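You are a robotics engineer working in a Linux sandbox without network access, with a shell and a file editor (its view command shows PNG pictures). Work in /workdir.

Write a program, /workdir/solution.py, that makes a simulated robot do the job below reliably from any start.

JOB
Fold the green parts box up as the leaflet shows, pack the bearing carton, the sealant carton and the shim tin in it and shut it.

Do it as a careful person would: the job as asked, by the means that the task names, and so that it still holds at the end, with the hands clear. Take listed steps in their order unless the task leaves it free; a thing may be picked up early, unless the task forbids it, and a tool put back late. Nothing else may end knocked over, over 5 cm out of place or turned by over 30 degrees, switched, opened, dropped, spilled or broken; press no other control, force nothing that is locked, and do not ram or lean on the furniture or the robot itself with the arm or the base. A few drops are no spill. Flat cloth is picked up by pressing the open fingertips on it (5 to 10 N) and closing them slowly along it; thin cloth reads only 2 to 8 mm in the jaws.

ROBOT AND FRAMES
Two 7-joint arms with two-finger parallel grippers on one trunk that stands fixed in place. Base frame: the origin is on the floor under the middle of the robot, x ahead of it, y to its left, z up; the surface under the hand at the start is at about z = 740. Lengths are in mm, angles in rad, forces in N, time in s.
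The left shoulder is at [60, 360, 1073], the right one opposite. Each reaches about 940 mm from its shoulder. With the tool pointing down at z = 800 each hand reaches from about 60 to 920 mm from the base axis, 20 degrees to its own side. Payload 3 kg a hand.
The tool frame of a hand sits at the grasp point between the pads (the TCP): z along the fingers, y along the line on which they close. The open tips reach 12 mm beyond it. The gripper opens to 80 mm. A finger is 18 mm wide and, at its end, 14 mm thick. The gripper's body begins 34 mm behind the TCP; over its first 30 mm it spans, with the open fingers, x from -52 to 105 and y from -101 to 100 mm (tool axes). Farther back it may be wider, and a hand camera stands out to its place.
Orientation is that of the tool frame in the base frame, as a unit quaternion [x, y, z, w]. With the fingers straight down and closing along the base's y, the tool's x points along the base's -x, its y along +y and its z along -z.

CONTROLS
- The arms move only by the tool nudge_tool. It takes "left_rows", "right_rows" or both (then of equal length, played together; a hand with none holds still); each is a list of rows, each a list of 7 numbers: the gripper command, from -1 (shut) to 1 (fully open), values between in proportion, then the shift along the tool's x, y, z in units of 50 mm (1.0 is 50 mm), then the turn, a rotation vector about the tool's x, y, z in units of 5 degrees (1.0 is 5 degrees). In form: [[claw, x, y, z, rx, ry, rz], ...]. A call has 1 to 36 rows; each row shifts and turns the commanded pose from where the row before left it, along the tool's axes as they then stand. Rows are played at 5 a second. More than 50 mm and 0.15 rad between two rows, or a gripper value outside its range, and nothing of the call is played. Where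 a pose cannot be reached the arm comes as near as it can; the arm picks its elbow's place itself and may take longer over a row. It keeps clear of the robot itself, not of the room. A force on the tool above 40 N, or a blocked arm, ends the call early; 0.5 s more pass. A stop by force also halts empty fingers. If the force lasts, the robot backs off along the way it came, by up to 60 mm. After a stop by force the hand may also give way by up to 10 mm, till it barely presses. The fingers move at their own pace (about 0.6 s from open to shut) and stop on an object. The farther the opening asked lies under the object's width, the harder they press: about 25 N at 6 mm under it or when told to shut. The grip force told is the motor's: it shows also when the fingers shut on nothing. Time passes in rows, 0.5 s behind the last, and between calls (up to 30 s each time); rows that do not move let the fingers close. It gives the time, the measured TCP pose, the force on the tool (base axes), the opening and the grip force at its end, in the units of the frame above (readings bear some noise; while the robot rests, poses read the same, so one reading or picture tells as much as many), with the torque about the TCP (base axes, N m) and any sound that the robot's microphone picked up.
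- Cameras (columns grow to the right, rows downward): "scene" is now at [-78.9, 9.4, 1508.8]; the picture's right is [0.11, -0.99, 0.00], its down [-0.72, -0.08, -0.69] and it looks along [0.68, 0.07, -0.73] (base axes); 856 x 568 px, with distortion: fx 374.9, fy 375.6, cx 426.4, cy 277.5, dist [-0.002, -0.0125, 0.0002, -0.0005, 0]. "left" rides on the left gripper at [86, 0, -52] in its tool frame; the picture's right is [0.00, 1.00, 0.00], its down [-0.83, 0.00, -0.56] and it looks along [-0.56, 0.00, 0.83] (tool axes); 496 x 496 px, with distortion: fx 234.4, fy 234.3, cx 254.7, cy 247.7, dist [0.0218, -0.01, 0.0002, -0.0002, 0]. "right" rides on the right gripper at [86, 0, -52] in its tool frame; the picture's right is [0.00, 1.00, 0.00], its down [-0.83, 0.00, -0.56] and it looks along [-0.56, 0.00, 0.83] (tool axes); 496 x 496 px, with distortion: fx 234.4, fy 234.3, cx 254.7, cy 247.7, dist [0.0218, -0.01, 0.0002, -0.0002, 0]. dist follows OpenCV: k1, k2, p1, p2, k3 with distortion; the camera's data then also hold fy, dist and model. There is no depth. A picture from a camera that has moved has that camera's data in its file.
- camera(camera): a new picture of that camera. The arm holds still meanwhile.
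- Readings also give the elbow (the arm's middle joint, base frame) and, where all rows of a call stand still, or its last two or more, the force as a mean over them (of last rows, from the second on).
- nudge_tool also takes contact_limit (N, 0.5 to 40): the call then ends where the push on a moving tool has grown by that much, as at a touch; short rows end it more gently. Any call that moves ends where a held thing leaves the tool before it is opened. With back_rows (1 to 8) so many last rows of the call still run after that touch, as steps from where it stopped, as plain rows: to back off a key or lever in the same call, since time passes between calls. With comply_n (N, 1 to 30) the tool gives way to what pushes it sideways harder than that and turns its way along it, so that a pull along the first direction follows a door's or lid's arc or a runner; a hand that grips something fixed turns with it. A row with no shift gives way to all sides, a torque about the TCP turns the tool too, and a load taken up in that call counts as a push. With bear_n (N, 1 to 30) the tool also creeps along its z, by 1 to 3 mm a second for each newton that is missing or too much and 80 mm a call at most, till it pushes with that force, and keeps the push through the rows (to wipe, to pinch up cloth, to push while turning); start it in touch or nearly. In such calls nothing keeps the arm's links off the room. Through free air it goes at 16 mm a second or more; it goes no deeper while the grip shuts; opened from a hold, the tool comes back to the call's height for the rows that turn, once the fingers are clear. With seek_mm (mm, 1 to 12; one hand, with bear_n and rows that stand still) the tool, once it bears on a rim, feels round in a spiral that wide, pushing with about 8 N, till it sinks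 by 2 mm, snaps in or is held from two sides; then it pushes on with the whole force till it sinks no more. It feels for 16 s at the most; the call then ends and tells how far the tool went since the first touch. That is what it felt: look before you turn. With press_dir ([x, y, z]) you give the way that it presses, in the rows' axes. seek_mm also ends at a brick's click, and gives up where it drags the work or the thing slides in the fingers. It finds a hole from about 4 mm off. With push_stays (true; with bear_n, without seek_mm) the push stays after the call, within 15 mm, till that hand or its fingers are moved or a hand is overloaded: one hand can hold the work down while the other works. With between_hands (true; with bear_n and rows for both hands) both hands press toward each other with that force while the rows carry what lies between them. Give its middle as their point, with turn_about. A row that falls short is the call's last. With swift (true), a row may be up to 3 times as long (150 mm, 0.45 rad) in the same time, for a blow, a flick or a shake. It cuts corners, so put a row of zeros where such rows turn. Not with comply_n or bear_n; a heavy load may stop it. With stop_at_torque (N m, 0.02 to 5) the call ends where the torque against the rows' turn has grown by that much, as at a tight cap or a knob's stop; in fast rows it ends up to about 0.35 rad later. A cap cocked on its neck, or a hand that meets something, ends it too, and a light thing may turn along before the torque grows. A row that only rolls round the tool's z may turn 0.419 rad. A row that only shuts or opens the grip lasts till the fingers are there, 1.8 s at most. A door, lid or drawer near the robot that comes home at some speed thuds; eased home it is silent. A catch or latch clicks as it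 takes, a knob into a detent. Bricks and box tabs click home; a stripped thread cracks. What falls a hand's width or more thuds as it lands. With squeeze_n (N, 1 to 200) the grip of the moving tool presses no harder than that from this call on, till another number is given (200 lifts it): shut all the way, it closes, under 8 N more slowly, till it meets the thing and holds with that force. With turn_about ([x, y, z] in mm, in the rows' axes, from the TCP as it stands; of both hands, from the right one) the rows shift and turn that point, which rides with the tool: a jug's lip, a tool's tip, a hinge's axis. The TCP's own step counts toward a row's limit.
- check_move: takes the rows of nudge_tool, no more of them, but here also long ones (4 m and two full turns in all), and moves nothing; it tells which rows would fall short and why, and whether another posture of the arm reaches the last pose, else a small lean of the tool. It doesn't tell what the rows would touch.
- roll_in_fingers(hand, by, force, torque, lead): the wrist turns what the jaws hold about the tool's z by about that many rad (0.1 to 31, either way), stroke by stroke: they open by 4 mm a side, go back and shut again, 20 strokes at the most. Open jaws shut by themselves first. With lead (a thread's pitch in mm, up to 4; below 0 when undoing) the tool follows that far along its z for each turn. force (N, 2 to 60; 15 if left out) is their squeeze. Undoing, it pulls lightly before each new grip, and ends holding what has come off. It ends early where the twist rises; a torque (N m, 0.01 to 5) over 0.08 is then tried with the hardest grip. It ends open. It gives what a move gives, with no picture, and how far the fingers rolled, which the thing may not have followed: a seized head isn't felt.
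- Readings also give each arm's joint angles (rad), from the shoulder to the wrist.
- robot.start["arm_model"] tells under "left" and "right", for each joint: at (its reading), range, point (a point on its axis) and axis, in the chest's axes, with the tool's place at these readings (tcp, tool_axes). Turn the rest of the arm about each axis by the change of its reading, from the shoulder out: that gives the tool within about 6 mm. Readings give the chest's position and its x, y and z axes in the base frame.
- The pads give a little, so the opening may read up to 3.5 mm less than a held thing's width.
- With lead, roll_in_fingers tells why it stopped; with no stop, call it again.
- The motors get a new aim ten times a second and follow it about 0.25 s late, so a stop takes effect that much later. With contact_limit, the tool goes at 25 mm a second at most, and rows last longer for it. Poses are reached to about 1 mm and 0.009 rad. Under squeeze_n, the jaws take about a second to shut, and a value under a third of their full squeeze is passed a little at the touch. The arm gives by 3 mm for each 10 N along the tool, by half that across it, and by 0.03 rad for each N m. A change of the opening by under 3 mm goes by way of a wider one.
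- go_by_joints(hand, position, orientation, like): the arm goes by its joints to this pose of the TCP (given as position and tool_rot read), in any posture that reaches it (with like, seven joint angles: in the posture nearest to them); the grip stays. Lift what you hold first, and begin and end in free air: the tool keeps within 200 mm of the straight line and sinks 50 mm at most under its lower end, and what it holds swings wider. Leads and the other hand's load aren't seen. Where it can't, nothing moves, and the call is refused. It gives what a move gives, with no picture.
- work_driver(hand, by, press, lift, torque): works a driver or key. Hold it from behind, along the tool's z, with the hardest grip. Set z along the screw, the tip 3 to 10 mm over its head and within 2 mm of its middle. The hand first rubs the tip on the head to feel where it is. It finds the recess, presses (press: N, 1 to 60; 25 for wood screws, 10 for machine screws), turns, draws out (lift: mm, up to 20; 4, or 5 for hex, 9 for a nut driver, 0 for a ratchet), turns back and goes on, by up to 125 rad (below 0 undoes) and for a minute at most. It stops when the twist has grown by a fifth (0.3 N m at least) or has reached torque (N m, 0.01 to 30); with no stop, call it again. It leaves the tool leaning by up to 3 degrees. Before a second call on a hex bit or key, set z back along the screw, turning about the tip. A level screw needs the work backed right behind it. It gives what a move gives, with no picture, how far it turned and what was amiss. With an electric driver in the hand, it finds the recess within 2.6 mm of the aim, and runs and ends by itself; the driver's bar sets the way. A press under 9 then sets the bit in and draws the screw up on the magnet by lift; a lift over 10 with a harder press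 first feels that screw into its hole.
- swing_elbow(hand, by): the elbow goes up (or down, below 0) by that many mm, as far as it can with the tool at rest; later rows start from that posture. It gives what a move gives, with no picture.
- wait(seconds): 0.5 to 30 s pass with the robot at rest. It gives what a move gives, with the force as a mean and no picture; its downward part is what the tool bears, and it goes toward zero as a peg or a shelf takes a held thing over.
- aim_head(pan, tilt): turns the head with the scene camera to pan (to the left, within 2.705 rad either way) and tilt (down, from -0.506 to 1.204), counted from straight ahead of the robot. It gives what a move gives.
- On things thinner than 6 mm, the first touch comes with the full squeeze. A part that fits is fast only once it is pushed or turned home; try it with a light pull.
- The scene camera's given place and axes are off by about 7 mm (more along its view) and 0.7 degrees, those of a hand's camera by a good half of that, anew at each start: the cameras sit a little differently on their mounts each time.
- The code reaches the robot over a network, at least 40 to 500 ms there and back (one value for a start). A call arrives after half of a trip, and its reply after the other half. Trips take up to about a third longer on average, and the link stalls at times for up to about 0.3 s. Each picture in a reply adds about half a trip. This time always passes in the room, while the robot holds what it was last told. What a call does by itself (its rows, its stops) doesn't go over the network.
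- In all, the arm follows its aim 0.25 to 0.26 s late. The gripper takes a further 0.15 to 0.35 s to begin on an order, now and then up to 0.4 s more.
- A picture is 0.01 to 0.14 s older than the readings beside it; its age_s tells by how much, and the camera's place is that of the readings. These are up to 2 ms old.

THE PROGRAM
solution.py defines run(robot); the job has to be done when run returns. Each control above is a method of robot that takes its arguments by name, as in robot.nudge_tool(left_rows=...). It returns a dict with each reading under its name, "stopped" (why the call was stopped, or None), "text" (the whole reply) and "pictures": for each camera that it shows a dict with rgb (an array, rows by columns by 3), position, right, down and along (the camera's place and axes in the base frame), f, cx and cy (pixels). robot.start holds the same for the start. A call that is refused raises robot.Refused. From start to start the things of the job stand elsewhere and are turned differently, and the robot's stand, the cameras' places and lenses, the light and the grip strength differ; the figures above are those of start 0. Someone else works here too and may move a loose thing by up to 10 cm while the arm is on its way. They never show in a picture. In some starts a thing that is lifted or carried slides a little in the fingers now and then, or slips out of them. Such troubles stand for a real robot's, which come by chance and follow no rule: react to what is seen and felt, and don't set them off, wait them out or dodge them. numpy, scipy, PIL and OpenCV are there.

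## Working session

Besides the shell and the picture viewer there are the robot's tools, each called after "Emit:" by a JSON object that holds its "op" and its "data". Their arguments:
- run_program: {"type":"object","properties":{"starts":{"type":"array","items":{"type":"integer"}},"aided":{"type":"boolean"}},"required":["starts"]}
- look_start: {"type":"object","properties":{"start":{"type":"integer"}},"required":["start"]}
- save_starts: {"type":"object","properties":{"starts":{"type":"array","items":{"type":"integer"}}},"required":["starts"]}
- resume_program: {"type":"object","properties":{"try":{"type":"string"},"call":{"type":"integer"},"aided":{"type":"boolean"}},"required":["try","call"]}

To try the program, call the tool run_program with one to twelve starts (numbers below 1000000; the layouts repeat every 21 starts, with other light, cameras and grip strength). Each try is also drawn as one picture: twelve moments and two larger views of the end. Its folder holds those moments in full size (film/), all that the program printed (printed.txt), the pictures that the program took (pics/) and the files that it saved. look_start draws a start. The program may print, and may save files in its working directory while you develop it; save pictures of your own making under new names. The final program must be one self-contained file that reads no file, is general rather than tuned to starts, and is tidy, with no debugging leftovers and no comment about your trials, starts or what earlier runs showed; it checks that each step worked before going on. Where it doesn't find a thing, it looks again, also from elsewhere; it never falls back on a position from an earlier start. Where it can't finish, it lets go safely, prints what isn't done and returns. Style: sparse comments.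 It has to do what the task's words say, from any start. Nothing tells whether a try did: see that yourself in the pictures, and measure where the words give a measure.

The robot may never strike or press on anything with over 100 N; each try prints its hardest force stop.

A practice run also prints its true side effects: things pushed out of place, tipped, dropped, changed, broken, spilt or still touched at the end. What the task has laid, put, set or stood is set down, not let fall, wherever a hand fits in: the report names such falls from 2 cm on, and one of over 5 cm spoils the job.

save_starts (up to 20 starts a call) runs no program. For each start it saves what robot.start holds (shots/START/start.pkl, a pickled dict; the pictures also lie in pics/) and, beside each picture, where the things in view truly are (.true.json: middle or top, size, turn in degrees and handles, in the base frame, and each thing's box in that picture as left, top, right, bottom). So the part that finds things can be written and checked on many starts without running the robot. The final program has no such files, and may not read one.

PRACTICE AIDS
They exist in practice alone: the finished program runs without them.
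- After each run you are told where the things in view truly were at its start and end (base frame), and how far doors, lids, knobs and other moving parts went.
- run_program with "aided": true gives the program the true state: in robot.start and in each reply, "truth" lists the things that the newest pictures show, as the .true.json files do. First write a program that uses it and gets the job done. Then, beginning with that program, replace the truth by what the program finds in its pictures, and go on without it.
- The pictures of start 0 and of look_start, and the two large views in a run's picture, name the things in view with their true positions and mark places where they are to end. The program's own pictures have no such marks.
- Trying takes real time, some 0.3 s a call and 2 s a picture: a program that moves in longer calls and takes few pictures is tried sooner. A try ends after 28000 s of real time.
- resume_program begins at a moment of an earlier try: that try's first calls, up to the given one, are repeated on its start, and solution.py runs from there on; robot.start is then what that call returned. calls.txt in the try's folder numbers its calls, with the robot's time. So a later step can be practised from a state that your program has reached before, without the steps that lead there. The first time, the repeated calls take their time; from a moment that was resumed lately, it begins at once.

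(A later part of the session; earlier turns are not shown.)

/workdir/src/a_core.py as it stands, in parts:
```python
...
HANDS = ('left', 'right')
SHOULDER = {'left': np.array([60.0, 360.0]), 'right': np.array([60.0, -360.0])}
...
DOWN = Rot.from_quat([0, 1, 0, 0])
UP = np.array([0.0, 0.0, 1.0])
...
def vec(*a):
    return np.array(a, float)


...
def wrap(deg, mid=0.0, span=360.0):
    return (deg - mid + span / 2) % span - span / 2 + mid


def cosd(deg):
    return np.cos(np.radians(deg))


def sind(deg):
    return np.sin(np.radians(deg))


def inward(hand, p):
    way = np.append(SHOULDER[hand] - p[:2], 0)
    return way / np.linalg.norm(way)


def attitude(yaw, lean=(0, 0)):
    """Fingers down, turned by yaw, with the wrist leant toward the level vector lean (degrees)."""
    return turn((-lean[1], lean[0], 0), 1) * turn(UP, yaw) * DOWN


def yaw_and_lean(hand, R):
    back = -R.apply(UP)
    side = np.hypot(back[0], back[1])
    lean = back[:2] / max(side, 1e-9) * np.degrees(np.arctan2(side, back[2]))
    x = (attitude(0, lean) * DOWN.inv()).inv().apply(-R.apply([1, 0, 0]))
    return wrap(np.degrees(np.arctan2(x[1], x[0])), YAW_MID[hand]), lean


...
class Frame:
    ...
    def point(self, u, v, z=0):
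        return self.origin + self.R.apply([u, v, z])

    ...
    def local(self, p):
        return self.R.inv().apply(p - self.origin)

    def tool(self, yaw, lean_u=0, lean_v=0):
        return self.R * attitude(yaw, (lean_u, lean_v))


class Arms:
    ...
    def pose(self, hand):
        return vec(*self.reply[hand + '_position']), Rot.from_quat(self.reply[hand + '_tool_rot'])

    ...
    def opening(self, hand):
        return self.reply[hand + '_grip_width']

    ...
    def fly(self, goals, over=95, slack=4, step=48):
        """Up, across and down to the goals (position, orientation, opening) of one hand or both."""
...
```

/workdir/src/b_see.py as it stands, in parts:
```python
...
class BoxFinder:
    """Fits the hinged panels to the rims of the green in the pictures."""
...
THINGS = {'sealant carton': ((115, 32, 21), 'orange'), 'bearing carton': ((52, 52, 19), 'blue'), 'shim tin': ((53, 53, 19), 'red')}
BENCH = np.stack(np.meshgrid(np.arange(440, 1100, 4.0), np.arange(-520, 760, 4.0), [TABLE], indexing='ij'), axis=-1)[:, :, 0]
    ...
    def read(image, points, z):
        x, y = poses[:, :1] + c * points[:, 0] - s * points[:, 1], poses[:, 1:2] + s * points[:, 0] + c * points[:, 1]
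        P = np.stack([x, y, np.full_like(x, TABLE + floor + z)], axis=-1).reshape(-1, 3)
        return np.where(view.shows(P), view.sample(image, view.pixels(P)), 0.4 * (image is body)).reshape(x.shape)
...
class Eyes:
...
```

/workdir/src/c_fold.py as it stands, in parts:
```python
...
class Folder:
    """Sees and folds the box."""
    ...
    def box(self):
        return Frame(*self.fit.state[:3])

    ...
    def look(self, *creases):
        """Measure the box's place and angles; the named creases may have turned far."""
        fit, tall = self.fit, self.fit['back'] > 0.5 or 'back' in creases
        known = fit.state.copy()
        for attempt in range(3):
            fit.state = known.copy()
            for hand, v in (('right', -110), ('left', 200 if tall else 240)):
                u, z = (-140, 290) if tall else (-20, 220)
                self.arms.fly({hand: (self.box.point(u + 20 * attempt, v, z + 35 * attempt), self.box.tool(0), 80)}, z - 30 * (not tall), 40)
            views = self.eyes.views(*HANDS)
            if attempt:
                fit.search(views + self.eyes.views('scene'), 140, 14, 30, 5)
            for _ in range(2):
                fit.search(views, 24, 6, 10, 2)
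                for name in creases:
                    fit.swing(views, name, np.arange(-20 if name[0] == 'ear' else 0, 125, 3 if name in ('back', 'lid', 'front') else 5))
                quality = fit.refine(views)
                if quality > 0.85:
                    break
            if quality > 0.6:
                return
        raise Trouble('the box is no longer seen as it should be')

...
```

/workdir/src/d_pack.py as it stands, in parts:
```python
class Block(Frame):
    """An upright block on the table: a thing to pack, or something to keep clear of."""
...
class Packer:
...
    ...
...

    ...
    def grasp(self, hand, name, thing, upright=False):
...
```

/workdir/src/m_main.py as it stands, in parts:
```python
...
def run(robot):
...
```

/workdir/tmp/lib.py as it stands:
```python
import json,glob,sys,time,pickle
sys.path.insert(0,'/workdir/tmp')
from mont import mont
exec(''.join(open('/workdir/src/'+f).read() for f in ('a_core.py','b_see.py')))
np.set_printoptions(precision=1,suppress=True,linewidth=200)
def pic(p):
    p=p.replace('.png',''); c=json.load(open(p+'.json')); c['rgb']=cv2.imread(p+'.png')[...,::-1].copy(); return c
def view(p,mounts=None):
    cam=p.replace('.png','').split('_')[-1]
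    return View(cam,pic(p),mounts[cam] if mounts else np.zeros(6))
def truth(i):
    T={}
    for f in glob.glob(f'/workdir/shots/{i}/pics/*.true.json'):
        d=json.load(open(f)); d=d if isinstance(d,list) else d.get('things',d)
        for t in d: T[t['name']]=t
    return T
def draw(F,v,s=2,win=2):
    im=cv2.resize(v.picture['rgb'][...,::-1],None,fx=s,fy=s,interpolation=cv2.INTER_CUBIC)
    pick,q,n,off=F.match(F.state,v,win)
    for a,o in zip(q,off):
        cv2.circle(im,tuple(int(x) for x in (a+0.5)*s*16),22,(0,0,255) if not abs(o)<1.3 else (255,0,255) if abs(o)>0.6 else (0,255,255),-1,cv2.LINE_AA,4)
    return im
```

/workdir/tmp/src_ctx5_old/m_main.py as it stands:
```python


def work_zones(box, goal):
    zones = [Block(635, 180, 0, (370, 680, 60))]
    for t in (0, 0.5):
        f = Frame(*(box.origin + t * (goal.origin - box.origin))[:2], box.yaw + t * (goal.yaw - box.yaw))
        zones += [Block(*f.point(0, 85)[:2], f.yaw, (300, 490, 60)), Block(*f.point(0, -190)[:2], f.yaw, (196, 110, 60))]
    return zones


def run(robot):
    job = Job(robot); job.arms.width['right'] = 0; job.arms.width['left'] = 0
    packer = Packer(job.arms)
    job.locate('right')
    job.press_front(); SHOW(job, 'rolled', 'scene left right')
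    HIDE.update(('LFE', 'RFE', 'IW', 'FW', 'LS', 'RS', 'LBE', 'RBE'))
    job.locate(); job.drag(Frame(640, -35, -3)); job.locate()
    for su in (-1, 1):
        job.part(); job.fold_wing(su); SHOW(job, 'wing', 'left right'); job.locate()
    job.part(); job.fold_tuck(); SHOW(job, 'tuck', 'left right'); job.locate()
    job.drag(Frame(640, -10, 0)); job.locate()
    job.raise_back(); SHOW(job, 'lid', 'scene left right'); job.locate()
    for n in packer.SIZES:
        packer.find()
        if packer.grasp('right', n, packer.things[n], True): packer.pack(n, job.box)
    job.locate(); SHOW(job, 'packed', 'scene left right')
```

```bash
        self.arms.fly({hand: (box.point(0, sv * 150, 120), box.tool(0, 0, sv * 20), 0)})
        self.hold(other, 0, -180 if sv > 0 else 135, box.tool(sv * 90, 0, -sv * 10), 24)
        for su in (1, -1):
            if self.fit['ear', su, sv] < 72:
                self.fold_ear(hand, su, sv, 146)
        self.let_go(other)

    def raise_front(self):
        box, arms, fit = self.box, self.arms, self.fit
        arms.fly({'right': (box.point(0, -230, 110), box.tool(90), 0)})
        self.hold('left', 0, 50, box.tool(0), 22)
        pusher = Pusher(box.point(0, -96.5), box.way(0, -1), box.way(-1, 0), box.tool(90))
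        if fit['front'] < 9:
            self.prise('right', pusher, 111, 72, 4)
        self.heave('right', pusher, 111, 13, 55, 3.5, 6)
        arms.play({'right': [pusher.pose(110 * cosd(a) - 1.5, 110 * sind(a) - 20) for a in arc(56, 102, 5)]})
        arms.play({'right': [pusher.pose(110 * cosd(a), 110 * sind(a) - 20) for a in arc(100, 45, 8)] + [pusher.pose(105, 100)]})
        fit['front'], fit['top'], fit['inner'] = 40, 17, 6
        self.let_go('left')

    def roll_front(self):
        """One finger rolls the inner wall over the ears; then the jaws close both walls and the palm presses the tabs home."""
        box, arms, fit = self.box, self.arms, self.fit

        def at(s, z, w=64):
            """The inner finger's pad stands s inside the front crease, its tip z over the table."""
            return box.point(0, -96.5 + s - w / 2, z + TIP), box.tool(0), w
        if fit['front'] < 80:
            arms.fly({'right': at(-110, 100)})
            self.hold('left', 0, 125, box.tool(-90, 0, 12), 24)
            path = [at(-105, 60)] + [at(108 * cosd(180 - a) - 16, 108 * sind(a) - 14) for a in arc(50, 90, 8)]
            path += [at(4 + 42 * cosd(a) - 14, 57 + 42 * sind(a)) for a in arc(80, 35, 10)]
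            arms.must({'right': path}, step=12)
            arms.must({'right': [at(33, 72), at(39, 64), at(42, 56), at(43, 48), at(42, 40), at(38, 31), at(35, 27)]}, step=8)
            self.let_go('left')
        else:
            arms.fly({'right': at(35, 27)})
        for w, z in ((44, 24), (28, 22), (14, 18)):
            arms.play({'right': [at(3.5 + w / 2, z, w)] * 2})
            arms.grip('right', w)
        for z, squeeze in ((17, 8), (19, 16), (22, 200)):
            arms.go('right', at(3.5, z, 0)[0])
            if arms.grip('right', 0, squeeze) < 11:
                break
        arms.grip('right', 0, 8)
        arms.go('right', at(3.5, 9, 0)[0], step=3)
        clicks = arms.clicks
        for force in (20, 30, 34, 35.5, 35.5, 35.5):
            arms.lean_on('right', force)
            arms.wait(0.5 if force < 32 else 3)
            if arms.clicks >= clicks + 2 and force > 35:
                break
        self.locked = arms.clicks > clicks
        fit['front'], fit['top'], fit['inner'] = 90, 78, 101
        arms.go('right', at(3.5, 14, 0)[0], step=4)
        self.release_front(60)

    def release_front(self, width):
        self.arms.grip('right', width)
        self.arms.shift('right', 90 * UP, free=True)

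    def drag(self):
        """Pull the tray by its front wall till the lid lies in reach of both hands."""
        box, arms, goal = self.box, self.arms, TRAY_PLACE
        arms.fly({'right': (box.point(0, -93, 75 + TIP), box.tool(0), 36)})
        arms.must({'right': [(box.point(0, -93, 22 + TIP), box.tool(0))]}, step=12, contact_limit=12)
        if not 6 < arms.grip('right', 0) < 13:
            raise Miss
        arms.must({'right': [(goal.point(0, -93, 22 + TIP), goal.tool(0))]}, step=15)
        self.fit.state[:3] = *goal.origin[:2], goal.yaw
        self.release_front(44)

    def place_tray(self, distance=18):
        self.achieve('pulling the tray into reach', lambda: self.near(TRAY_PLACE, distance, 5.5), self.drag)

    def fold_wing(self, su):
        self.place_tray()
        box, angle = self.box, self.fit['wing', su]
        R = box.tool(-180 if su > 0 else 0)
        self.arms.fly({'left': (box.point(su * 160, 330, 110), R, 0)})
        if su > 0:
            self.hold('right', -45, 235, box.tool(0, -10, -20))
        else:
            self.hold('right', 30, 232, box.tool(180, 0, -22))
        self.fold_flap('left', Pusher(box.point(su * 87.4, 275), box.way(su, 0), box.way(0, 1), R, 10), 44, angle, 158 if angle < 70 else 163)
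        self.fit['wing', su] = 90
        self.let_go('right')

    def fold_tuck(self):
        """The flap is bent no further than needed: its spring is what holds the lid shut."""
        self.place_tray()
        box, arms = self.box, self.arms
        arms.fly({'left': (box.point(0, 400, 110), box.tool(-90), 0)})
        self.hold('right', 0, 200, box.tool(0, 0, -20))
        pusher = Pusher(box.point(0, 332.5), box.way(0, 1), box.way(1, 0), box.tool(-90))
        self.lift_flap('left', pusher, 44.5, self.fit['flap'])
        R = box.tool(-90, 0, 12)

        def at(a):
            return box.point(0, 332.5 + 34 * cosd(a) + 1.5 * sind(a), 1.5 + 34 * sind(a)) - R.apply([-9, 0, TIP]), R, 0
        arms.play({'left': [pusher.on_flap(44.5, 68)] + [at(a) for a in arc(72, 112)]}, step=12)
        arms.wait(4)
        arms.play({'left': [at(a) for a in arc(112, 40, 10)]})
        arms.shift('left', 70 * UP, free=True)
        self.fit['flap'] = 65
        self.let_go('right')

    def hold_tray(self):
        """Press the tray down with the right palm across both side walls."""
        arms, R = self.arms, self.box.tool(90, 0, -15)
        p = self.box.point(0, -62, 54.5) - R.apply([20, 0, -34])
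        arms.fly({'right': (p + 14 * UP, R, 0)})
        arms.go('right', p + 3 * UP, step=3)
        arms.stay('right', 9, press=-UP, bear_n=24, push_stays=True)

    def raise_back(self):
        """Lift the lid by its flap, kept taut so that the back wall's crease gives and not the lid's; then push it upright."""
        box, arms, fit = self.box, self.arms, self.fit
        start, bend = fit['back'], fit['flap'] + 4

        def pinch(angle, flap, r=30, behind=0):
            span = np.interp(angle, [0, 25, 70], [236, 235.5, 234.5])
            way = vec(0, 96.5, 1.5) + span * vec(0, cosd(angle), sind(angle)) + r * vec(0, cosd(angle + flap), sind(angle + flap))
            R = box.tool(0, 0, 90 - angle - flap)
            return box.point(*way) - R.apply([0, behind, 0]), R

        def prop(angle, lean=None):
            """The farther pad of the open hand stands behind the lid's end."""
            wall, R = min(angle - 9, 90), box.tool(0, 0, np.interp(angle, [62, 100], [0, 15]) if lean is None else lean)
            end = box.point(0, 98 + 53.1 * cosd(wall) + 183 * cosd(angle), 1.5 + 53.1 * sind(wall) + 183 * sind(angle))
            return end - R.apply([0, 38, np.interp(angle, [35, 70], [6, 1])]), R, 76
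        arms.fly({'left': (*pinch(start, bend, 75), 32)}, 95 + 4 * start)
        self.hold_tray()
        arms.play({'left': [pinch(start, bend)]}, step=10)
        if not 0.8 < arms.grip('left', 0) < 7:
            raise Miss
        arms.play({'left': [pinch(a, np.interp(a, [0, 56], [bend, 58])) for a in arc(start, 56, 4)]})
        arms.grip('left', 20)
        arms.play({'left': [(*pinch(56, 58, 24, w / 2 - 1.5), w) for w in (34, 48, 62, 76, 76, 76)]})
        SHOW(self, '  open', 'left')
        arms.play({'left': [prop(60, -20), prop(62)]}, step=8)
        SHOW(self, '  prop', 'left')
        arms.play({'left': [prop(a) for a in arc(62, 104, 4)]}, contact_limit=10)
        arms.wait(8)
        SHOW(self, '  up', 'left')
        arms.play({'left': [prop(a) for a in arc(104, 40, 3)]}, free=True)
        SHOW(self, '  down', 'left')
        p, R = arms.aim['left']
        arms.play({'left': [(p + box.way(0, 25, -8), R), (p + box.way(0, 25, 90), R)]}, step=10, free=True)
        fit['back'], fit['lid'] = 45, 2
        self.let_go('right')

    def fold(self):
        """Steps 2 to 7 of the leaflet."""
        fit, self.locked = self.fit, False
        self.place_blank()
        for su in (-1, 1):
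            self.achieve('folding a side up', lambda: fit['side', su] > 80, lambda: self.fold_side(su), ('side', su))
        for sv in (1, -1):
            self.achieve('folding the ears in', lambda: min(fit['ear', su, sv] for su in (-1, 1)) >= 72, lambda: self.fold_ears(sv),
                         ('ear', -1, sv), ('ear', 1, sv))
        self.achieve('raising the front wall', lambda: fit['front'] > 28, self.raise_front, 'front')
        self.achieve('locking the front wall', lambda: fit['front'] > 83 and self.locked, self.roll_front, 'front', 'top', 'inner')
        for su in (-1, 1):
            self.achieve('folding a wing up', lambda: fit['wing', su] > 85, lambda: self.fold_wing(su), ('wing', su))
        self.achieve('folding the flap up', lambda: fit['flap'] > 52, self.fold_tuck, 'flap')
        self.achieve('raising the back wall', lambda: fit['back'] > 27, self.raise_back, 'back', 'lid')

    def lid_pose(self, angle, reach):
        """The open left hand with its nearer finger on the lid, reach from the crease; angle 0 is flat open, 180 shut."""
        wall = min(angle - 6, 90)
        R = self.box.tool(0, 0, np.interp(angle, [45, 90], [35, 25]))
        normal = self.box.way(0, sind(angle), -cosd(angle))
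        p = self.box.point(0, 96.5 + 53.1 * cosd(wall) + reach * cosd(angle), 1.5 + 53.1 * sind(wall) + reach * sind(angle))
        p = p + 1.5 * normal - R.apply([0, -54, TIP])
        return p + max(0, -R.apply([0, 14, 0]) @ normal) * normal, R, 80

    def shut_lid(self):
        """The left hand swings the lid over and ends with a finger behind the back wall; the right tucks the flap in."""
        box, arms, fit = self.box, self.arms, self.fit

        def lid(gap):
            return self.lid_pose(180 - gap, min(172, 82.5 / cosd(min(gap, 89))))

        def flap(gap, angle, r):
            R = box.tool(90, 0, -25)
            hinge = vec(0, 96.5 - 183 * cosd(gap), 54.6 + 183 * sind(gap))
            p = hinge + r * vec(0, -cosd(gap - angle), sind(gap - angle)) + 1.5 * vec(0, sind(gap - angle), cosd(gap - angle))
            return box.point(*p) - R.apply([-9, 0, TIP]), R, 0
        start = max(fit['back'] + fit['lid'] - 12, 25)
        arms.fly({'right': (box.point(0, -185, 110), box.tool(90, 0, -25), 0)})
        arms.fly({'left': self.lid_pose(start, 235)}, 280)
        arms.play({'left': [self.lid_pose(start, 172)] + [lid(gap) for gap in arc(180 - start, 80, 5)]}, step=15)
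        SHOW(self, '  80', 'left')
        last = 80
        for gap in (58, 46, 34, 18):
            arms.play({'left': [lid(g) for g in arc(last, gap, 2)]}, contact_limit=8)
            SHOW(self, '  %d' % gap, 'right')
            last = gap
        arms.play({'right': [flap(18, a, 32) for a in arc(35, 104, 6)]}, contact_limit=10)
        SHOW(self, '  flap', 'right')
        gaps = arc(18, 11, 1)
        arms.play({'left': [lid(g) for g in gaps], 'right': [flap(g, 104, np.interp(g, [11, 18], [20, 32])) for g in gaps]})
        SHOW(self, '  in', 'right')
        arms.shift('right', box.way(0, -25, 30))
        SHOW(self, '  free', 'right')
        arms.play({'left': [lid(g) for g in arc(11, -3, 1)]}, contact_limit=12)
        SHOW(self, '  shut', 'right')
        arms.wait(10)
        arms.shift('left', box.way(0, 20, 80))
        SHOW(self, '  off', 'right')
        fit['back'], fit['lid'], fit['flap'] = 90, 88, 90

    def shut(self):
        self.achieve('shutting the lid', lambda: self.fit['back'] + self.fit['lid'] > 175, self.shut_lid, 'lid', tries=1)
E
cat > src/d_pack.py <<'E'


class Block(Frame):
    """An upright block on the table: a thing to pack, or something to keep clear of."""

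    def __init__(self, x, y, yaw, size, floor=0):
        super().__init__(x, y, yaw)
        self.size, self.floor = vec(*size), floor

    def gap(self, points):
        out = np.abs(self.local(points) - [0, 0, self.floor + self.size[2] / 2]) - self.size / 2
        return (np.linalg.norm(np.maximum(out, 0), axis=1) + np.minimum(out[:, :2].max(axis=1), 0) * (out[:, 2] < 0)).min()

    def rim(self):
        t = np.linspace(-0.5, 0.5, 9)
        return self.origin + self.R.apply(np.array([(a, b, 0.3) for a in t for b in t if max(abs(a), abs(b)) == 0.5]) * self.size)


@cache
def hand_hull(width):
    fingers = [(x, s * (width / 2 + y), z) for x in (-9, 9) for s in (-1, 1) for y, z in ((0, TIP), (14, TIP), (14, -7), (26, -25))]
    body = [(x, y, -34) for x in (-20, 20) for y in np.linspace(-102, 102, 9)]
    mounts = [(x, y, -46) for x in (-55, -35, 50, 72, 105) for y in (-15, 15)]
    wrist = [(r * cosd(a), r * sind(a), z) for r, z in ((50, -100), (60, -150)) for a in range(0, 360, 30)]
    return np.array(fingers + body + mounts + wrist, float)


def in_reach(hand, p, R, spare=4):
    """Whether the arm is long enough for this pose and the wrist has the travel for it."""
    axis = R.apply(UP)
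    d = np.append(SHOULDER[hand], 1073) - (p - 207 * axis)
    along = d @ axis
    yaw, lean = yaw_and_lean(hand, R)
    roll = wrap(yaw - np.degrees(np.arctan2(-d[1], -d[0])) - (45 if hand == 'right' else -45))
    cramped = np.linalg.norm(lean) > 23 and np.linalg.norm(p[:2] - SHOULDER[hand]) < 690
    return np.hypot(along, np.linalg.norm(d - along * axis) - 88) < 719 - spare and abs(roll) < 152 and not cramped


class Packer:
    """Finds and moves the three things."""
    BERTHS = {'sealant carton': (40, 0), 'bearing carton': (-29, 30), 'shim tin': (-29, -36)}
    STANDS = {'sealant carton': (625, -232, 90), 'bearing carton': (720, -202, 0), 'shim tin': (720, -266, 0)}
    TIP_HEIGHT = 8

    def __init__(self, arms, eyes, room):
        self.arms, self.eyes, self.room = arms, eyes, room
        self.things, self.fixed, self.tray, self.held = {}, [], None, None

    def in_tray(self, p):
        return self.tray is not None and np.abs(self.tray.local(p)[:2]).max() < 88

    def sight(self, view, name, least=0.72):
        likeness, x, y, yaw = find_thing(view, name)
        floor = 3 * self.in_tray(vec(x, y, TABLE))
        if floor:
            likeness, x, y, yaw = find_thing(view, name, floor)
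        if likeness > least:
            self.things[name] = Block(x, y, yaw, THINGS[name][0], floor)
        return likeness > least

    def find(self, names, tray_first=False):
        """Look for these things, from one place after another."""
        missing = list(names)
        spots = [(640, -140, 1000), (750, -140, 1000), (560, -260, 1020)]
        if self.tray:
            spots.insert(0 if tray_first else 1, self.tray.point(15, -60, 230))
        else:
            spots.insert(2, (700, 20, 1000))
        for spot in spots:
            self.arms.fly({'right': (vec(*spot), attitude(0), 80)}, 180, 40)
            view, = self.eyes.views('right')
            missing = [name for name in missing if not self.sight(view, name)]
            if not missing:
                return
        view, = self.eyes.views('scene')
        for name in missing:
            if not self.sight(view, name, 0.5):
                raise Trouble(f'the {name} was not found')

    def clear_of(self, name, hull, gap=4):
        cell = np.clip((hull[:, :2] - BENCH[0, 0, :2]) / 4, 0, vec(*self.room.shape) - 1).astype(int)
        return self.room[cell[:, 0], cell[:, 1]].min() > 16 and all(t.gap(hull) > gap for t in self.others(name))

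    def others(self, name):
        return [t for n, t in self.things.items() if n != name] + self.fixed

    def grasp(self, hand, name, thing, upright=False):
        """The best grasp (position, orientation, opening), or None. Far things are taken with the hand leant back."""
        length, width, _ = thing.size
        step = 15 if name == 'shim tin' else 90 if length == width else 180
        slack = 6 if name == 'shim tin' else length / 2 - 14
        home = inward(hand, thing.origin)[:2]
        options = []
        for yaw in thing.yaw + np.arange(0, 360, step):
            x, y = vec(cosd(yaw), sind(yaw)), vec(-sind(yaw), cosd(yaw))
            x, y = x * np.sign(x @ home), y * np.sign(y @ home)
            for lean, side, off in [(0, 0, 0)] if upright else product((0, 10, 20, 28, 35, 40, 45, 48), (0, 5, 9), (0, slack / 2, slack)):
                for spare in (24, 12):
                    cost = lean + 4 * side + off / 3 + (24 - spare) * 2 + abs(wrap(yaw - YAW_MID[hand])) / 30
                    options.append((cost, yaw, lean * x + side * y, np.append(off * x, 0), width + spare))
        for _, yaw, lean, off, opening in sorted(options, key=lambda o: o[0]):
            R = attitude(yaw, lean)
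            p = thing.origin + off + UP * (thing.floor + (4 + tip_drop(R, opening) if lean.any() else TIP + self.TIP_HEIGHT))
            if in_reach(hand, p, R):
                hull = p + R.apply(hand_hull(opening))
                if hull[:, 2].min() > TABLE + 3.5 and self.clear_of(name, hull, 3):
                    return p, R, opening

    def holds(self, hand, name):
        return THINGS[name][0][1] - 13 < self.arms.opening(hand) < THINGS[name][0][1] + 4

    def take(self, hand, name, upright=False):
        """Take the thing after a close look at it; the grasp, or None if it has moved or slipped."""
        arms = self.arms
        for attempt in range(2):
            thought = self.things[name]
            grasp = self.grasp(hand, name, thought, upright)
            if not grasp:
                return None
            arms.fly({hand: (grasp[0] + 65 * UP, grasp[1], 80)})
            if not self.sight(self.eyes.views(hand)[0], name, 0.6):
                return None
            if np.linalg.norm(self.things[name].origin - thought.origin) < 15:
                break
        else:
            return None
        grasp = self.grasp(hand, name, self.things[name], upright)
        if not grasp:
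            return None
        p, R, opening = grasp
        arms.fly({hand: (p + (65 if self.in_tray(p) else 24) * UP, R, opening)}, 70)
        if arms.go(hand, p, step=4, contact_limit=6):
            arms.grip(hand, 0)
            if self.holds(hand, name):
                self.held = hand, name
                return grasp
        self.release(hand, opening)

    def release(self, hand, opening):
        self.held = None
        self.arms.grip(hand, opening)
        self.arms.shift(hand, 75 * UP, free=True)

    def bring(self, hand, name, path):
        """Carry the held thing along the path and set it down at its end; False if it was lost on the way."""
        arms, (p, R) = self.arms, path[-1]
        for goal in path[:-1] + [(p + 14 * UP, R)]:
            for _ in range(2):
                if arms.play({hand: [goal]}, step=20, free=True) or not self.holds(hand, name):
                    break
            if not self.holds(hand, name):
                self.release(hand, 70)
                return False
        arms.touch(hand, -17 * UP, 2.5)
        self.release(hand, THINGS[name][0][1] + 9)
        return True

    def stand(self, hand, name, grasp, zones):
        """Where to put a thing out of the way, or at least nearer to the right hand: the hand's pose there, or None."""
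        thing, others = self.things[name], self.others(name)
        x0, y0, yaw0 = self.STANDS[name]
        span = 180 if name == 'sealant carton' else 90
        spins = {0} if name == 'shim tin' else {wrap(yaw0 - thing.yaw, 0, span), wrap(yaw0 + 90 - thing.yaw, 0, span), 0}
        options = sorted(product(range(618, 810, 12), range(-278, 100, 12), spins),
                         key=lambda o: np.hypot(o[0] - x0, o[1] - y0) + abs(wrap(thing.yaw + o[2] - yaw0, 0, span)) / 2)
        for parked, room in ((True, 30), (True, 16), (False, 25)):
            for x, y, spin in options:
                to = Block(x, y, thing.yaw + spin, thing.size)
                rim = to.rim()
                if rim[:, 0].min() < 590 or rim[:, 1].min() < -296 or any(t.gap(rim) < room for t in others):
                    continue
                if any(z.gap(rim) < 8 for z in zones) if parked else self.grasp('right', name, thing, True):
                    continue
                p, R = to.point(*thing.local(grasp[0])), turn(UP, spin) * grasp[1]
                if in_reach(hand, p, R) and self.clear_of(name, p + R.apply(hand_hull(thing.size[1] + 9))) and self.grasp('right', name, to, True):
                    return p, R

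    def move(self, name, zones):
        """One go at putting a thing where the right hand can take it upright and it is out of the zones."""
        for hand in HANDS[::-1]:
            grasp = self.grasp(hand, name, self.things[name])
            if grasp and self.stand(hand, name, grasp, zones):
                if hand == 'left':
                    self.arms.fly({'right': (vec(520, -330, 1000), attitude(0), 80)}, slack=40)
                grasp = self.take(hand, name)
                if grasp:
                    p, R = self.stand(hand, name, grasp, zones) or grasp[:2]
                    self.bring(hand, name, [q[:2] for q in self.arms.flight(hand, p + 30 * UP, R, 0, p[2] - TABLE - TIP + 30)] + [(p, R)])
                if hand == 'left':
                    self.arms.fly({'left': (vec(520, 330, 1000), attitude(0), 80)}, slack=40)
                return True
        return False

    def clear(self, zones):
        """Make room for folding."""
        for _ in range(10):
            self.find(THINGS)
            names = [n for n, t in self.things.items() if min(z.gap(t.rim()) for z in zones) < 0 or not self.grasp('right', n, t, True)]
            if not names:
                return
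            try:
                if not any(self.move(name, zones) for name in names):
                    break
            except Miss:
                self.back_off()
        raise Trouble('there is no room to fold: the ' + names[0] + ' could not be moved')

    def back_off(self):
        if self.held:
            hand, name = self.held
            self.arms.touch(hand, (TABLE + TIP + 3 - self.arms.aim[hand][0][2]) * UP, 2.5)
            self.release(hand, THINGS[name][0][1] + 12)

    def packed(self, name):
        return np.abs(self.tray.local(self.things[name].rim())[:, :2]).max() < 87

    def berth(self, name):
        """The hand's pose for setting the thing down in the tray, at its own place or the nearest free one."""
        u0, v0 = self.BERTHS[name]
        inside = [t for n, t in self.things.items() if n != name and self.in_tray(t.origin)]
        for du, dv in sorted(product(range(-100, 101, 4), repeat=2), key=lambda d: np.hypot(*d)):
            p, R = self.tray.point(u0 + du, v0 + dv, 3 + TIP + self.TIP_HEIGHT), self.tray.tool(90)
            to = Block(*p[:2], self.tray.yaw + 90, THINGS[name][0], 3)
            hull = p + R.apply(hand_hull(to.size[1] + 9))
            if np.abs(self.tray.local(to.rim())[:, :2]).max() < 76 and np.abs(self.tray.local(hull[:16])[:, :2]).max() < 89:
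                if all(t.gap(np.concatenate([to.rim(), hull[:16]])) > 2 for t in inside):
                    return p, R
        raise Trouble(f'there is no room left for the {name}')

    def put_in(self, name):
        p, R = self.berth(name)
        grasp = self.take('right', name, True)
        if grasp:
            low, high = TABLE + TIP + self.TIP_HEIGHT + 28, TABLE + TIP + self.TIP_HEIGHT + 69
            gate = self.tray.point(self.tray.local(p)[0], -112 - THINGS[name][0][0] / 2)
            path = [(np.append(grasp[0][:2], high), grasp[1])]
            if self.tray.local(grasp[0])[1] < -175 and name != 'sealant carton':
                path = [(np.append(grasp[0][:2], low), grasp[1])]
            path += [(np.append(gate[:2], high), R), (np.append(p[:2], high), R), (p, R)]
            self.bring('right', name, path)

    def pack(self, box):
        self.tray = box
        walls = [(0, -93, 186, 10), (0, 93, 186, 4), (-92, 0, 4, 190), (92, 0, 4, 190)]
        self.fixed = [Block(*box.point(u, v)[:2], box.yaw, (du, dv, 58 if v < 0 else 54)) for u, v, du, dv in walls]
        self.find(THINGS)
        for name in THINGS:
            for _ in range(6):
                if self.packed(name):
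                    break
                try:
                    if self.grasp('right', name, self.things[name], True):
                        self.put_in(name)
                    elif not self.move(name, [Block(*box.origin[:2], box.yaw, (250, 250, 60))]):
                        break
                except Miss:
                    self.back_off()
                self.find([name], tray_first=True)
            if not self.packed(name):
                raise Trouble(f'the {name} could not be packed')
E
cat > src/m_main.py <<'E'


def work_zones(box):
    """What the blank and the hands sweep over while it is slid, folded and pulled."""
    zones = [Block(635, 180, 0, (370, 680, 60))]
    for f in (box, between(box, BLANK_PLACE, 0.5)):
        zones += [Block(*f.point(0, 85)[:2], f.yaw, (300, 490, 60)), Block(*f.point(0, -190)[:2], f.yaw, (196, 110, 60))]
    return zones


def run(robot):
    arms, eyes = Arms(robot), Eyes(robot)
    folder, packer = Folder(arms, eyes), None
    to_do = ['fold the box', 'pack it', 'shut it']
    try:
        views = folder.find_blank()
        packer = Packer(arms, eyes, room_map(views, folder.box))
        arms.fly({'left': (vec(560, 380, 1000), attitude(0), 80)}, slack=40)
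        packer.clear(work_zones(folder.box))
        folder.look()
        folder.fold()
        to_do.pop(0)
        packer.pack(folder.box)
        to_do.pop(0)
        folder.look('back')
        folder.shut()
        print('The box is folded, packed and shut.')
    except (Trouble, Miss, robot.Refused) as trouble:
        if packer:
            packer.back_off()
        folder.back_off()
        print(f"Not done: {', '.join(to_do)} ({str(trouble) or 'a move fell short'}).")
E
cat > src/z_dbg.py <<'E'


np.set_printoptions(precision=1, suppress=True, linewidth=200)
import json, pickle, traceback
DBG = {'truth': {}, 'n': 0}
ABBR = {'front': 'front wall', 'top': 'wall top', 'inner': 'inner wall', 'back': 'back wall', 'lid': 'lid', 'flap': 'lid flap'}
for _s, _n in ((-1, 'left'), (1, 'right')):
    ABBR.update({('side', _s): _n + ' side', ('wing', _s): _n + ' lid wing', ('ear', _s, 1): _n + ' back ear', ('ear', _s, -1): _n + ' front ear'})
ab = lambda n: ''.join(w[0] for w in n.split()).upper()


def _note(self, r, old=Arms.note):
    old(self, r)
    open('log.txt', 'a').write(json.dumps({k: (v if isinstance(v, (str, float, int, type(None))) else list(v)) for k, v in r.items() if k not in ('pictures', 'truth', 'chest axes')}) + '\n')
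    known = ('stops so far', 't:', 'left_', 'right_', 'chest', 'head', 'left joints', 'right joints')
    for l in r['text'].split('\n'):
        if not l.startswith(known) and 'as much as was asked' not in l and 'held thing' not in l: print('  ! t%.0f' % r['t'], l[:150])
Arms.note = _note


def _views(self, *cams):
    out = []
    for c in cams:
        r = self.robot.camera(camera=c)
        DBG['truth'].update({x['name'].replace('green parts box ', ''): x for x in r.get('truth', [])})
        out.append(View(c, r['pictures'][c], self.mounts[c]))
    DBG['views'] = DBG.get('views', [])[-5:] + out
    return out
Eyes.views = _views


def _refine(self, views, *a, old=BoxFinder.refine, **k):
    before = self.state.copy()
    q = old(self, views, *a, **k)
    DBG['q'] = q; DBG['last'] = views
    return q
BoxFinder.refine = _refine


def REPORT(self, tag, before):
    T, f = DBG['truth'], self.fit
    b = T.get('green parts box')
    DBG['n'] += 1
    pickle.dump(dict(tag=tag, before=before, after=f.state.copy(), truth=dict(T), views=[(v.camera, {**v.picture, 'rgb': cv2.imencode('.png', v.picture['rgb'])[1]}, v.mount.copy()) for v in DBG['last']]), open('look%02d.pkl' % DBG['n'], 'wb'))
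    s = ' '.join(f"{ab(ABBR[n])}={f[n]:.0f}" + (f"/{T[ABBR[n]]['now']:.0f}" if ABBR[n] in T else '') for n in Card.NAMES[1:]
                 if n in tag or (ABBR[n] in T and abs(T[ABBR[n]]['now'] - f[n]) > 4))
    print('t%.0f L%d q%.2f' % (self.arms.reply['t'], DBG['n'], DBG['q']), f.state[:3], 'err', f.state[:3] - [*b['centre'][:2], b['yaw']] if b else '', s)


def _look(self, *creases, old=Folder.look):
    DBG['truth'] = {}; before = self.fit.state.copy()
    try:
        old(self, *creases)
    finally:
        REPORT(self, creases, before)
Folder.look = _look


def _find_blank(self, old=Folder.find_blank):
    try:
        return old(self)
    finally:
        REPORT(self, (), self.fit.state.copy()); print('  mounts', *[np.round(m, 2).tolist() for m in list(self.eyes.mounts.values())[:2]])
Folder.find_blank = _find_blank


def _sight(self, view, name, *a, old=Packer.sight):
    ok = old(self, view, name, *a)
    T = DBG['truth'].get(name)
    if not ok: print('  unseen', name, '%.2f' % find_thing(view, name)[0], T and T['centre'])
    elif T:
        t = self.things[name]; e = np.append(t.origin[:2] - T['centre'][:2], wrap(t.yaw - T['yaw'], 0, 90) * (name != 'shim tin'))
        if np.abs(e).max() > 3: print('  off', name, e)
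    return ok
Packer.sight = _sight


def _take(self, hand, name, *a, old=Packer.take):
    g = old(self, hand, name, *a)
    print('t%.0f take' % self.arms.reply['t'], name[:4], hand, g and (g[0], *yaw_and_lean(hand, g[1]), g[2]), '%.1f' % self.arms.opening(hand))
    return g
Packer.take = _take


def _bring(self, hand, name, path, old=Packer.bring):
    ok = old(self, hand, name, path); print('  brought', ok, path[-1][0]); return ok
Packer.bring = _bring


def _bear(self, hand, pusher, path, force, old=Folder.bear_along):
    try:
        old(self, hand, pusher, path, force)
    finally:
        print('  bear', FORCE(self, hand), self.box.R.inv().apply(self.arms.pose(hand)[0] - path[-1][0]))
Folder.bear_along = _bear


def _miss(self, *a):
    print('  MISS', [(f.name, f.lineno) for f in traceback.extract_stack()[-5:-1]])
Miss.__init__ = _miss


def _lean(self, hand, force, old=Arms.lean_on):
    old(self, hand, force); print('  lean', self.force(hand), '%.1f' % self.opening(hand), self.clicks)
Arms.lean_on = _lean


def SHOW(job, tag='', cams='scene'):
    DBG['truth'] = {}
    job.eyes.views(*cams.split()); T = DBG['truth']
    b = T.get('green parts box', {})
    print(tag, FORCE(job, 'left'), FORCE(job, 'right'), *[int(x) for x in b.get('centre', [])], b.get('yaw'), b.get('tilt') or '', ' '.join(f"{ab(n)}={t['now']:.1f}" for n, t in T.items() if ab(n) in ('BW', 'L', 'LF', 'LLW', 'RLW')))


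def FORCE(job, h):
    return job.box.R.inv().apply(job.arms.force(h))
E
sed -i 's/from functools import cached_property/from functools import cache, cached_property/' src/a_core.py
echo 'cd /workdir; cat src/a_core.py src/b_see.py src/c_fold.py src/d_pack.py src/m_main.py $([ "$1" = final ] || echo src/z_dbg.py) > solution.py; python3 -m py_compile solution.py' > build.sh; sh build.sh; python3 --version; python3 -c "import pyflakes" ; python3 - <<'E'
import json
for l in open('runs/034_start10/log.txt'):
    r=json.loads(l)
    if r['stopped']: print(r['stopped'][:110])
    if 'left_mean force' in r and r['t']<80: print(r['t'],r['left_mean force'],r['left_force'])
E
```

```text
Python 3.13.15
stopped in row 4 (right hand): the force on the tool changed by as much as was asked; the commanded pose now l
12.1 [0.06, 0.11, 0.03] [-0.2, -0.8, -0.2]
24.6 [0.11, -0.26, 0.1] [0.3, 0.6, 0.5]
26.2 [0.16, -0.01, 0.01] [0.1, -0.3, -0.6]
stopped in row 12 (right hand): the force on the tool changed by as much as was asked; the commanded pose now 
36.7 [0.01, 0.08, 0.19] [-0.2, 0.4, 0.3]
65.2 [-3.0, -0.48, 28.16] [-2.9, 0.0, 28.0]
stopped in row 2 (right hand): the held thing left the tool; the commanded pose is now the measured one
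stopped in row 12 (right hand): the force on the tool passed its limit at 40 N (the readings are from after th
stopped in row 12 (left hand): the force on the tool passed its limit at 40 N (the readings are from after the
stopped in row 1 (left hand): the force on the tool changed by as much as was asked; the commanded pose now li
stopped in row 11 (right hand): the force on the tool changed by as much as was asked; the commanded pose now 
stopped in row 12 (right hand): the force on the tool changed by as much as was asked; the commanded pose now 
stopped in row 12 (right hand): the force on the tool changed by as much as was asked; the commanded pose now Traceback (most recent call last):
  File "<string>", line 1, in <module>
    import pyflakes
ModuleNotFoundError: No module named 'pyflakes'
```

```bash
cd /workdir; cat > tmp/mock.py <<'E'
from lib import *
exec(''.join(open('/workdir/src/'+f).read() for f in ('c_fold.py','d_pack.py','m_main.py')))
def SHOW(*a): pass
import inspect
class Rob:
    class Refused(Exception): pass
    def __init__(s,i):
        s.i=i; T=truth(i); s.T=T; s.t=0; s.calls=0; s.bad=set(); s.moves=[]
        s.P={'left':(vec(480,293,998),DOWN),'right':(vec(648,-197,1003),DOWN)}; s.w={'left':80,'right':80}; s.f={h:[0,0,0] for h in HANDS}
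        s.items={n:[*T[n]['centre'][:2],T[n]['yaw']] for n in THINGS}; s.held=None; s.start=s.rep()
    def rep(s,**k):
        r=dict(text='',stopped=None,t=s.t,**k)
        for h in HANDS: r.update({h+'_position':s.P[h][0].tolist(),h+'_tool_rot':s.P[h][1].as_quat().tolist(),h+'_grip_width':s.w[h],h+'_force':s.f[h]})
        return r
    def wait(s,seconds): s.t+=seconds; return s.rep(heard='click, click')
    def nudge_tool(s,**k):
        s.calls+=1; names=[f.function for f in inspect.stack()[1:9]]
        for h in HANDS:
            rows=k.get(h+'_rows')
            if not rows: continue
            assert 1<=len(rows)<=36; n=len(rows)
            for r in rows:
                assert np.linalg.norm(r[1:4])<=1 and np.radians(np.linalg.norm(r[4:])*5)<=0.15 and -1<=r[0]<=1,(r,names)
                p,R=s.P[h]; s.P[h]=(p+R.apply(vec(*r[1:4])*50),R*Rot.from_rotvec(np.radians(vec(*r[4:])*5)))
                p,R=s.P[h]; axis=R.apply(UP); d=np.append(SHOULDER[h],1073)-(p-207*axis); al=d@axis
                e=np.hypot(al,np.linalg.norm(d-al*axis)-88)-719
                roll=wrap(yaw_and_lean(h,R)[0]-np.degrees(np.arctan2(-d[1],-d[0]))-(45 if h=='right' else -45))
                who=[x for x in names if x not in('play','go','fly','must','shift','<lambda>','achieve','stay','grip')][:2]
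                if e>0 or abs(roll)>158: s.bad.add((h[0],*who,'reach' if e>0 else 'roll'))
            s.w[h]=(r[0]+1)*40
            s.f[h]=[0,0,k['bear_n']] if k.get('push_stays') else [0,0,35] if 'lean_on' in names else [0,0,0]
            if r[0]==-1:
                if 'take' in names and not s.held:
                    nm=min(s.items,key=lambda n:np.linalg.norm(s.items[n][:2]-p[:2])); it=s.items[nm]
                    s.held=(h,nm,R.inv().apply(vec(*it[:2],750)-p),it[2]-yaw_and_lean(h,R)[0],R,it[2]); s.moves.append(h[0]+nm[1]+'%.0f'%np.linalg.norm(yaw_and_lean(h,R)[1]))
                if s.held and s.held[0]==h:
                    s.w[h]=THINGS[s.held[1]][0][1]; s.items[s.held[1]]=[*(p+R.apply(s.held[2]))[:2],s.held[5]+np.degrees((R*s.held[4].inv()).as_rotvec()[2])]
                if 'drag' in names or 'roll_front' in names: s.w[h]=9
                if 'raise_back' in names and h=='left': s.w[h]=2.5
            elif s.held and s.held[0]==h: s.held=None
        s.t+=n*0.2+1
        return s.rep()
def fb(self):
    r=self.arms.robot; b=r.T['green parts box']; self.fit.state[:3]=*b['centre'][:2],b['yaw']
    return [view(p) for p in sorted(glob.glob(f'shots/{r.i}/pics/*.png')) if 'scene' not in p]
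Folder.find_blank=fb
Eyes.views=lambda self,*c:[None]*len(c)
BoxFinder.search=BoxFinder.swing=lambda *a:None; BoxFinder.refine=lambda *a:1
def sight(self,view,name,least=0):
    it=self.arms.robot.items[name]; self.things[name]=Block(*it,THINGS[name][0],3*self.in_tray(vec(*it[:2],740))); return True
Packer.sight=sight
for i in map(int,sys.argv[1:]) if sys.argv[1:] else range(20):
    r=Rob(i); t=time.time(); print(i,end=' '); run(r); print('   ',r.calls,int(r.t),'%.0fs'%(time.time()-t),r.moves[:-3],sorted(r.bad))
E
timeout 570 python3 tmp/mock.py 2>&1 | grep -v "^$" | sed 's/The box is folded, packed and shut./ok/' | cut -c1-260
```

```text
0 Not done: fold the box, pack it, shut it (there is no room to fold: the shim tin could not be moved).
    34 66 4s [] []
1 Not done: fold the box, pack it, shut it (there is no room to fold: the shim tin could not be moved).
    19 37 3s [] []
2 ok
    269 812 4s ['re0'] []
3 Not done: fold the box, pack it, shut it (there is no room to fold: the shim tin could not be moved).
    34 73 5s [] []
4 ok
    284 845 4s ['re0', 're0'] []
5 ok
    299 882 5s ['re0', 're0', 'rh40'] [('r', 'carry', 'place_blank', 'reach'), ('r', 'look', 'run', 'reach')]
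6 Not done: fold the box, pack it, shut it (there is no room to fold: the shim tin could not be moved).
    34 73 3s [] []
7 ok
    299 876 5s ['re0', 're0', 'rh0'] []
8 Not done: fold the box, pack it, shut it (there is no room to fold: the shim tin could not be moved).
    19 37 4s [] []
9 ok
    299 872 5s ['re0', 're10', 'rh0'] []
10 ok
    284 839 8s ['re28', 're0'] []
11 ok
    299 875 4s ['re0', 're0', 'rh0'] [('r', 'carry', 'place_blank', 'reach'), ('r', 'look', 'run', 'reach')]
12 ok
    299 873 5s ['re0', 're0', 'rh0'] [('r', 'carry', 'place_blank', 'reach'), ('r', 'look', 'run', 'reach')]
13 Not done: fold the box, pack it, shut it (there is no room to fold: the shim tin could not be moved).
    19 36 2s [] []
14 ok
    284 842 5s ['re0', 'rh0'] []
15 ok
    284 842 5s ['re20', 're0'] []
16 ok
    299 873 7s ['re0', 'rh20', 're10'] []
17 ok
    299 875 7s ['re10', 're0', 'rh10'] [('r', 'carry', 'place_blank', 'reach'), ('r', 'look', 'run', 'reach')]
18 Not done: fold the box, pack it, shut it (there is no room to fold: the bearing carton could not be moved).
    34 66 2s [] []
19 ok
    284 842 7s ['re0', 'rh0'] [('r', 'carry', 'place_blank', 'reach'), ('r', 'look', 'run', 'reach')]
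```

```bash
cd /workdir; python3 - <<'E'
s=open('src/a_core.py').read()
s=s.replace('''def attitude(''','''def drawn_in(hand, p, radius=760):
    return p + inward(hand, p) * max(np.linalg.norm(p[:2] - SHOULDER[hand]) - radius, 0)


def attitude(''',1)
open('src/a_core.py','w').write(s)
s=open('src/c_fold.py').read()
s=s.replace("""                self.arms.fly({hand: (self.box.point(u + 20 * attempt, v, z + 35 * attempt), self.box.tool(0), 80)}, z - 30 * (not tall), 40)""",
"""                p = drawn_in(hand, self.box.point(u + 20 * attempt, v, z + 35 * attempt))
                self.arms.fly({hand: (p, self.box.tool(0), 80)}, z - 30, 40)""")
open('src/c_fold.py','w').write(s)
s=open('src/d_pack.py').read()
s=s.replace('''@cache
def hand_hull''','''class Disc(Block):
    def gap(self, points):
        p = self.local(points)
        out = np.stack([np.hypot(p[:, 0], p[:, 1]) - self.size[0] / 2, p[:, 2] - self.floor - self.size[2]], axis=1)
        return (np.linalg.norm(np.maximum(out, 0), axis=1) + np.minimum(out.max(axis=1), 0)).min()

    def rim(self):
        return self.origin + np.array([(cosd(a), sind(a), 0.6) for a in range(0, 360, 15)]) * self.size / 2


def thing_at(name, x, y, yaw, floor=0):
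    return (Disc if name == 'shim tin' else Block)(x, y, yaw, THINGS[name][0], floor)


@cache
def hand_hull''')
s=s.replace("Block(x, y, yaw, THINGS[name][0], floor)\n        return like","thing_at(name, x, y, yaw, floor)\n        return like")
s=s.replace("to = Block(x, y, thing.yaw + spin, thing.size)","to = thing_at(name, x, y, thing.yaw + spin)")
s=s.replace("to = Block(*p[:2], self.tray.yaw + 90, THINGS[name][0], 3)","to = thing_at(name, *p[:2], self.tray.yaw + 90, 3)")
s=s.replace("(625, -232, 90), 'bearing carton': (720, -202, 0), 'shim tin': (720, -266, 0)","(612, -234, 90), 'bearing carton': (696, -246, 0), 'shim tin': (792, -246, 0)")
s=s.replace("range(618, 810, 12), range(-278, 100, 12)","range(612, 850, 12), range(-270, 100, 12)")
open('src/d_pack.py','w').write(s)
E
sed -i "s/self.things\[name\]=Block(\*it,THINGS\[name\]\[0\],/self.things[name]=thing_at(name,*it,/; s/h\[0\]+nm\[1\]+/h[0]+nm[2]+/; s/r.moves\[:-3\]/r.moves/" tmp/mock.py
timeout 570 python3 tmp/mock.py 2>&1 | sed 's/The box is folded, packed and shut./ok/' | paste - - | cut -c1-230
```

```text
0 ok	    299 872 7s ['ra0', 'ra0', 'ri0', 'ra0', 'ra0', 'ri0'] []
1 ok	    284 843 6s ['ra0', 'ri0', 'ra0', 'ra0', 'ri0'] []
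2 ok	    269 811 5s ['ra0', 'ra0', 'ra0', 'ri0'] []
3 ok	    284 846 6s ['ra0', 'ri35', 'ra0', 'ra0', 'ri0'] []
4 ok	    284 844 6s ['ra0', 'ra0', 'ra0', 'ra0', 'ri0'] []
5 ok	    299 882 8s ['ra0', 'ra0', 'ri40', 'ra0', 'ra0', 'ri0'] []
6 ok	    299 883 7s ['ra40', 'ra0', 'ri0', 'ra0', 'ra0', 'ri0'] []
7 ok	    299 877 6s ['ra0', 'ra0', 'ri0', 'ra0', 'ra0', 'ri0'] []
8 ok	    299 879 7s ['ra0', 'ri0', 'ra0', 'ra5', 'ra0', 'ri0'] []
9 ok	    299 872 7s ['ra0', 'ra10', 'ri0', 'ra0', 'ra0', 'ri0'] []
10 ok	    269 809 9s ['ra28', 'ra0', 'ra0', 'ri0'] []
11 ok	    299 874 9s ['ra0', 'ra0', 'ri0', 'ra0', 'ra0', 'ri0'] []
12 ok	    299 873 6s ['ra0', 'ra0', 'ri0', 'ra0', 'ra0', 'ri0'] []
13 ok	    284 844 5s ['ra10', 'ri0', 'ra0', 'ra0', 'ri0'] []
14 ok	    284 842 7s ['ra0', 'ri0', 'ra0', 'ra0', 'ri0'] []
15 ok	    284 842 5s ['ra20', 'ra0', 'ra0', 'ra0', 'ri0'] []
16 ok	    299 873 6s ['ra0', 'ri20', 'ra10', 'ra0', 'ra0', 'ri0'] []
17 ok	    299 874 4s ['ra10', 'ra0', 'ri10', 'ra0', 'ra0', 'ri0'] []
18 Not done: fold the box, pack it, shut it (there is no room to fold: the bearing carton could not be moved).	    34 66 1s ['ra0', 'ri10'] []
19 ok	    284 843 6s ['ra0', 'ri0', 'ra0', 'ra0', 'ri0'] []
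```

```bash
cd /workdir; cat > tmp/t5.py <<'E'
from lib import *
exec(''.join(open('/workdir/src/'+f).read() for f in ('c_fold.py','d_pack.py','m_main.py')))
import matplotlib
P=Packer(None,None,np.full(BENCH.shape[:2],99))
for name in THINGS:
    out=[]
    for off in (0,15,30,45,60,90) if name[2]=='a' else (0,):
        best=0
        for d in range(790,960,6):
            a=20; t=thing_at(name,60+d*cosd(a),-360+d*sind(a),a+off)
            if P.grasp('right',name,t): best=d
            else: break
        out.append((off,best))
    print(name,out)
E
sed -i '/matplotlib/d' tmp/t5.py; python3 tmp/t5.py
```

```text
sealant carton [(0, 928), (15, 928), (30, 904), (45, 892), (60, 868), (90, 820)]
bearing carton [(0, 898), (15, 898), (30, 880), (45, 886), (60, 892), (90, 898)]
shim tin [(0, 892)]
```

```bash
cd /workdir; python3 - <<'E'
s=open('src/d_pack.py').read()
s=s.replace("""        for yaw in thing.yaw + np.arange(0, 360, step):
""","""        for yaw, twist in product(thing.yaw + np.arange(0, 360, step), (0, -12, 12) if step == 90 and not upright else (0,)):
            yaw += twist
""")
s=s.replace("cost = lean + 4 * side +","cost = lean + 4 * (side + abs(twist)) +")
s=s.replace("for spare in (24, 12):","for spare in (24,) if twist else (24, 12):")
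open('src/d_pack.py','w').write(s)
E
python3 tmp/t5.py; python3 tmp/mock.py 18 | paste - -; sh build.sh
```

```text
sealant carton [(0, 928), (15, 928), (30, 904), (45, 892), (60, 868), (90, 820)]
bearing carton [(0, 898), (15, 898), (30, 880), (45, 892), (60, 898), (90, 898)]
shim tin [(0, 892)]
18 Not done: fold the box, pack it, shut it (there is no room to fold: the bearing carton could not be moved).	    34 66 3s ['ra0', 'ri10'] []
```

```bash
cd /workdir; sed -i 's/(0, -12, 12) if step == 90/(0, -10, 10, -18, 18) if step == 90/; s/abs(roll) < 152/abs(roll) < 154/' src/d_pack.py; python3 tmp/t5.py; python3 tmp/mock.py 18 | paste - -; sh build.sh
```

```text
sealant carton [(0, 928), (15, 928), (30, 904), (45, 892), (60, 874), (90, 820)]
bearing carton [(0, 898), (15, 898), (30, 898), (45, 898), (60, 898), (90, 898)]
shim tin [(0, 892)]
18 Not done: fold the box, pack it, shut it (there is no room to fold: the bearing carton could not be moved).	    34 66 3s ['ra0', 'ri10'] []
```

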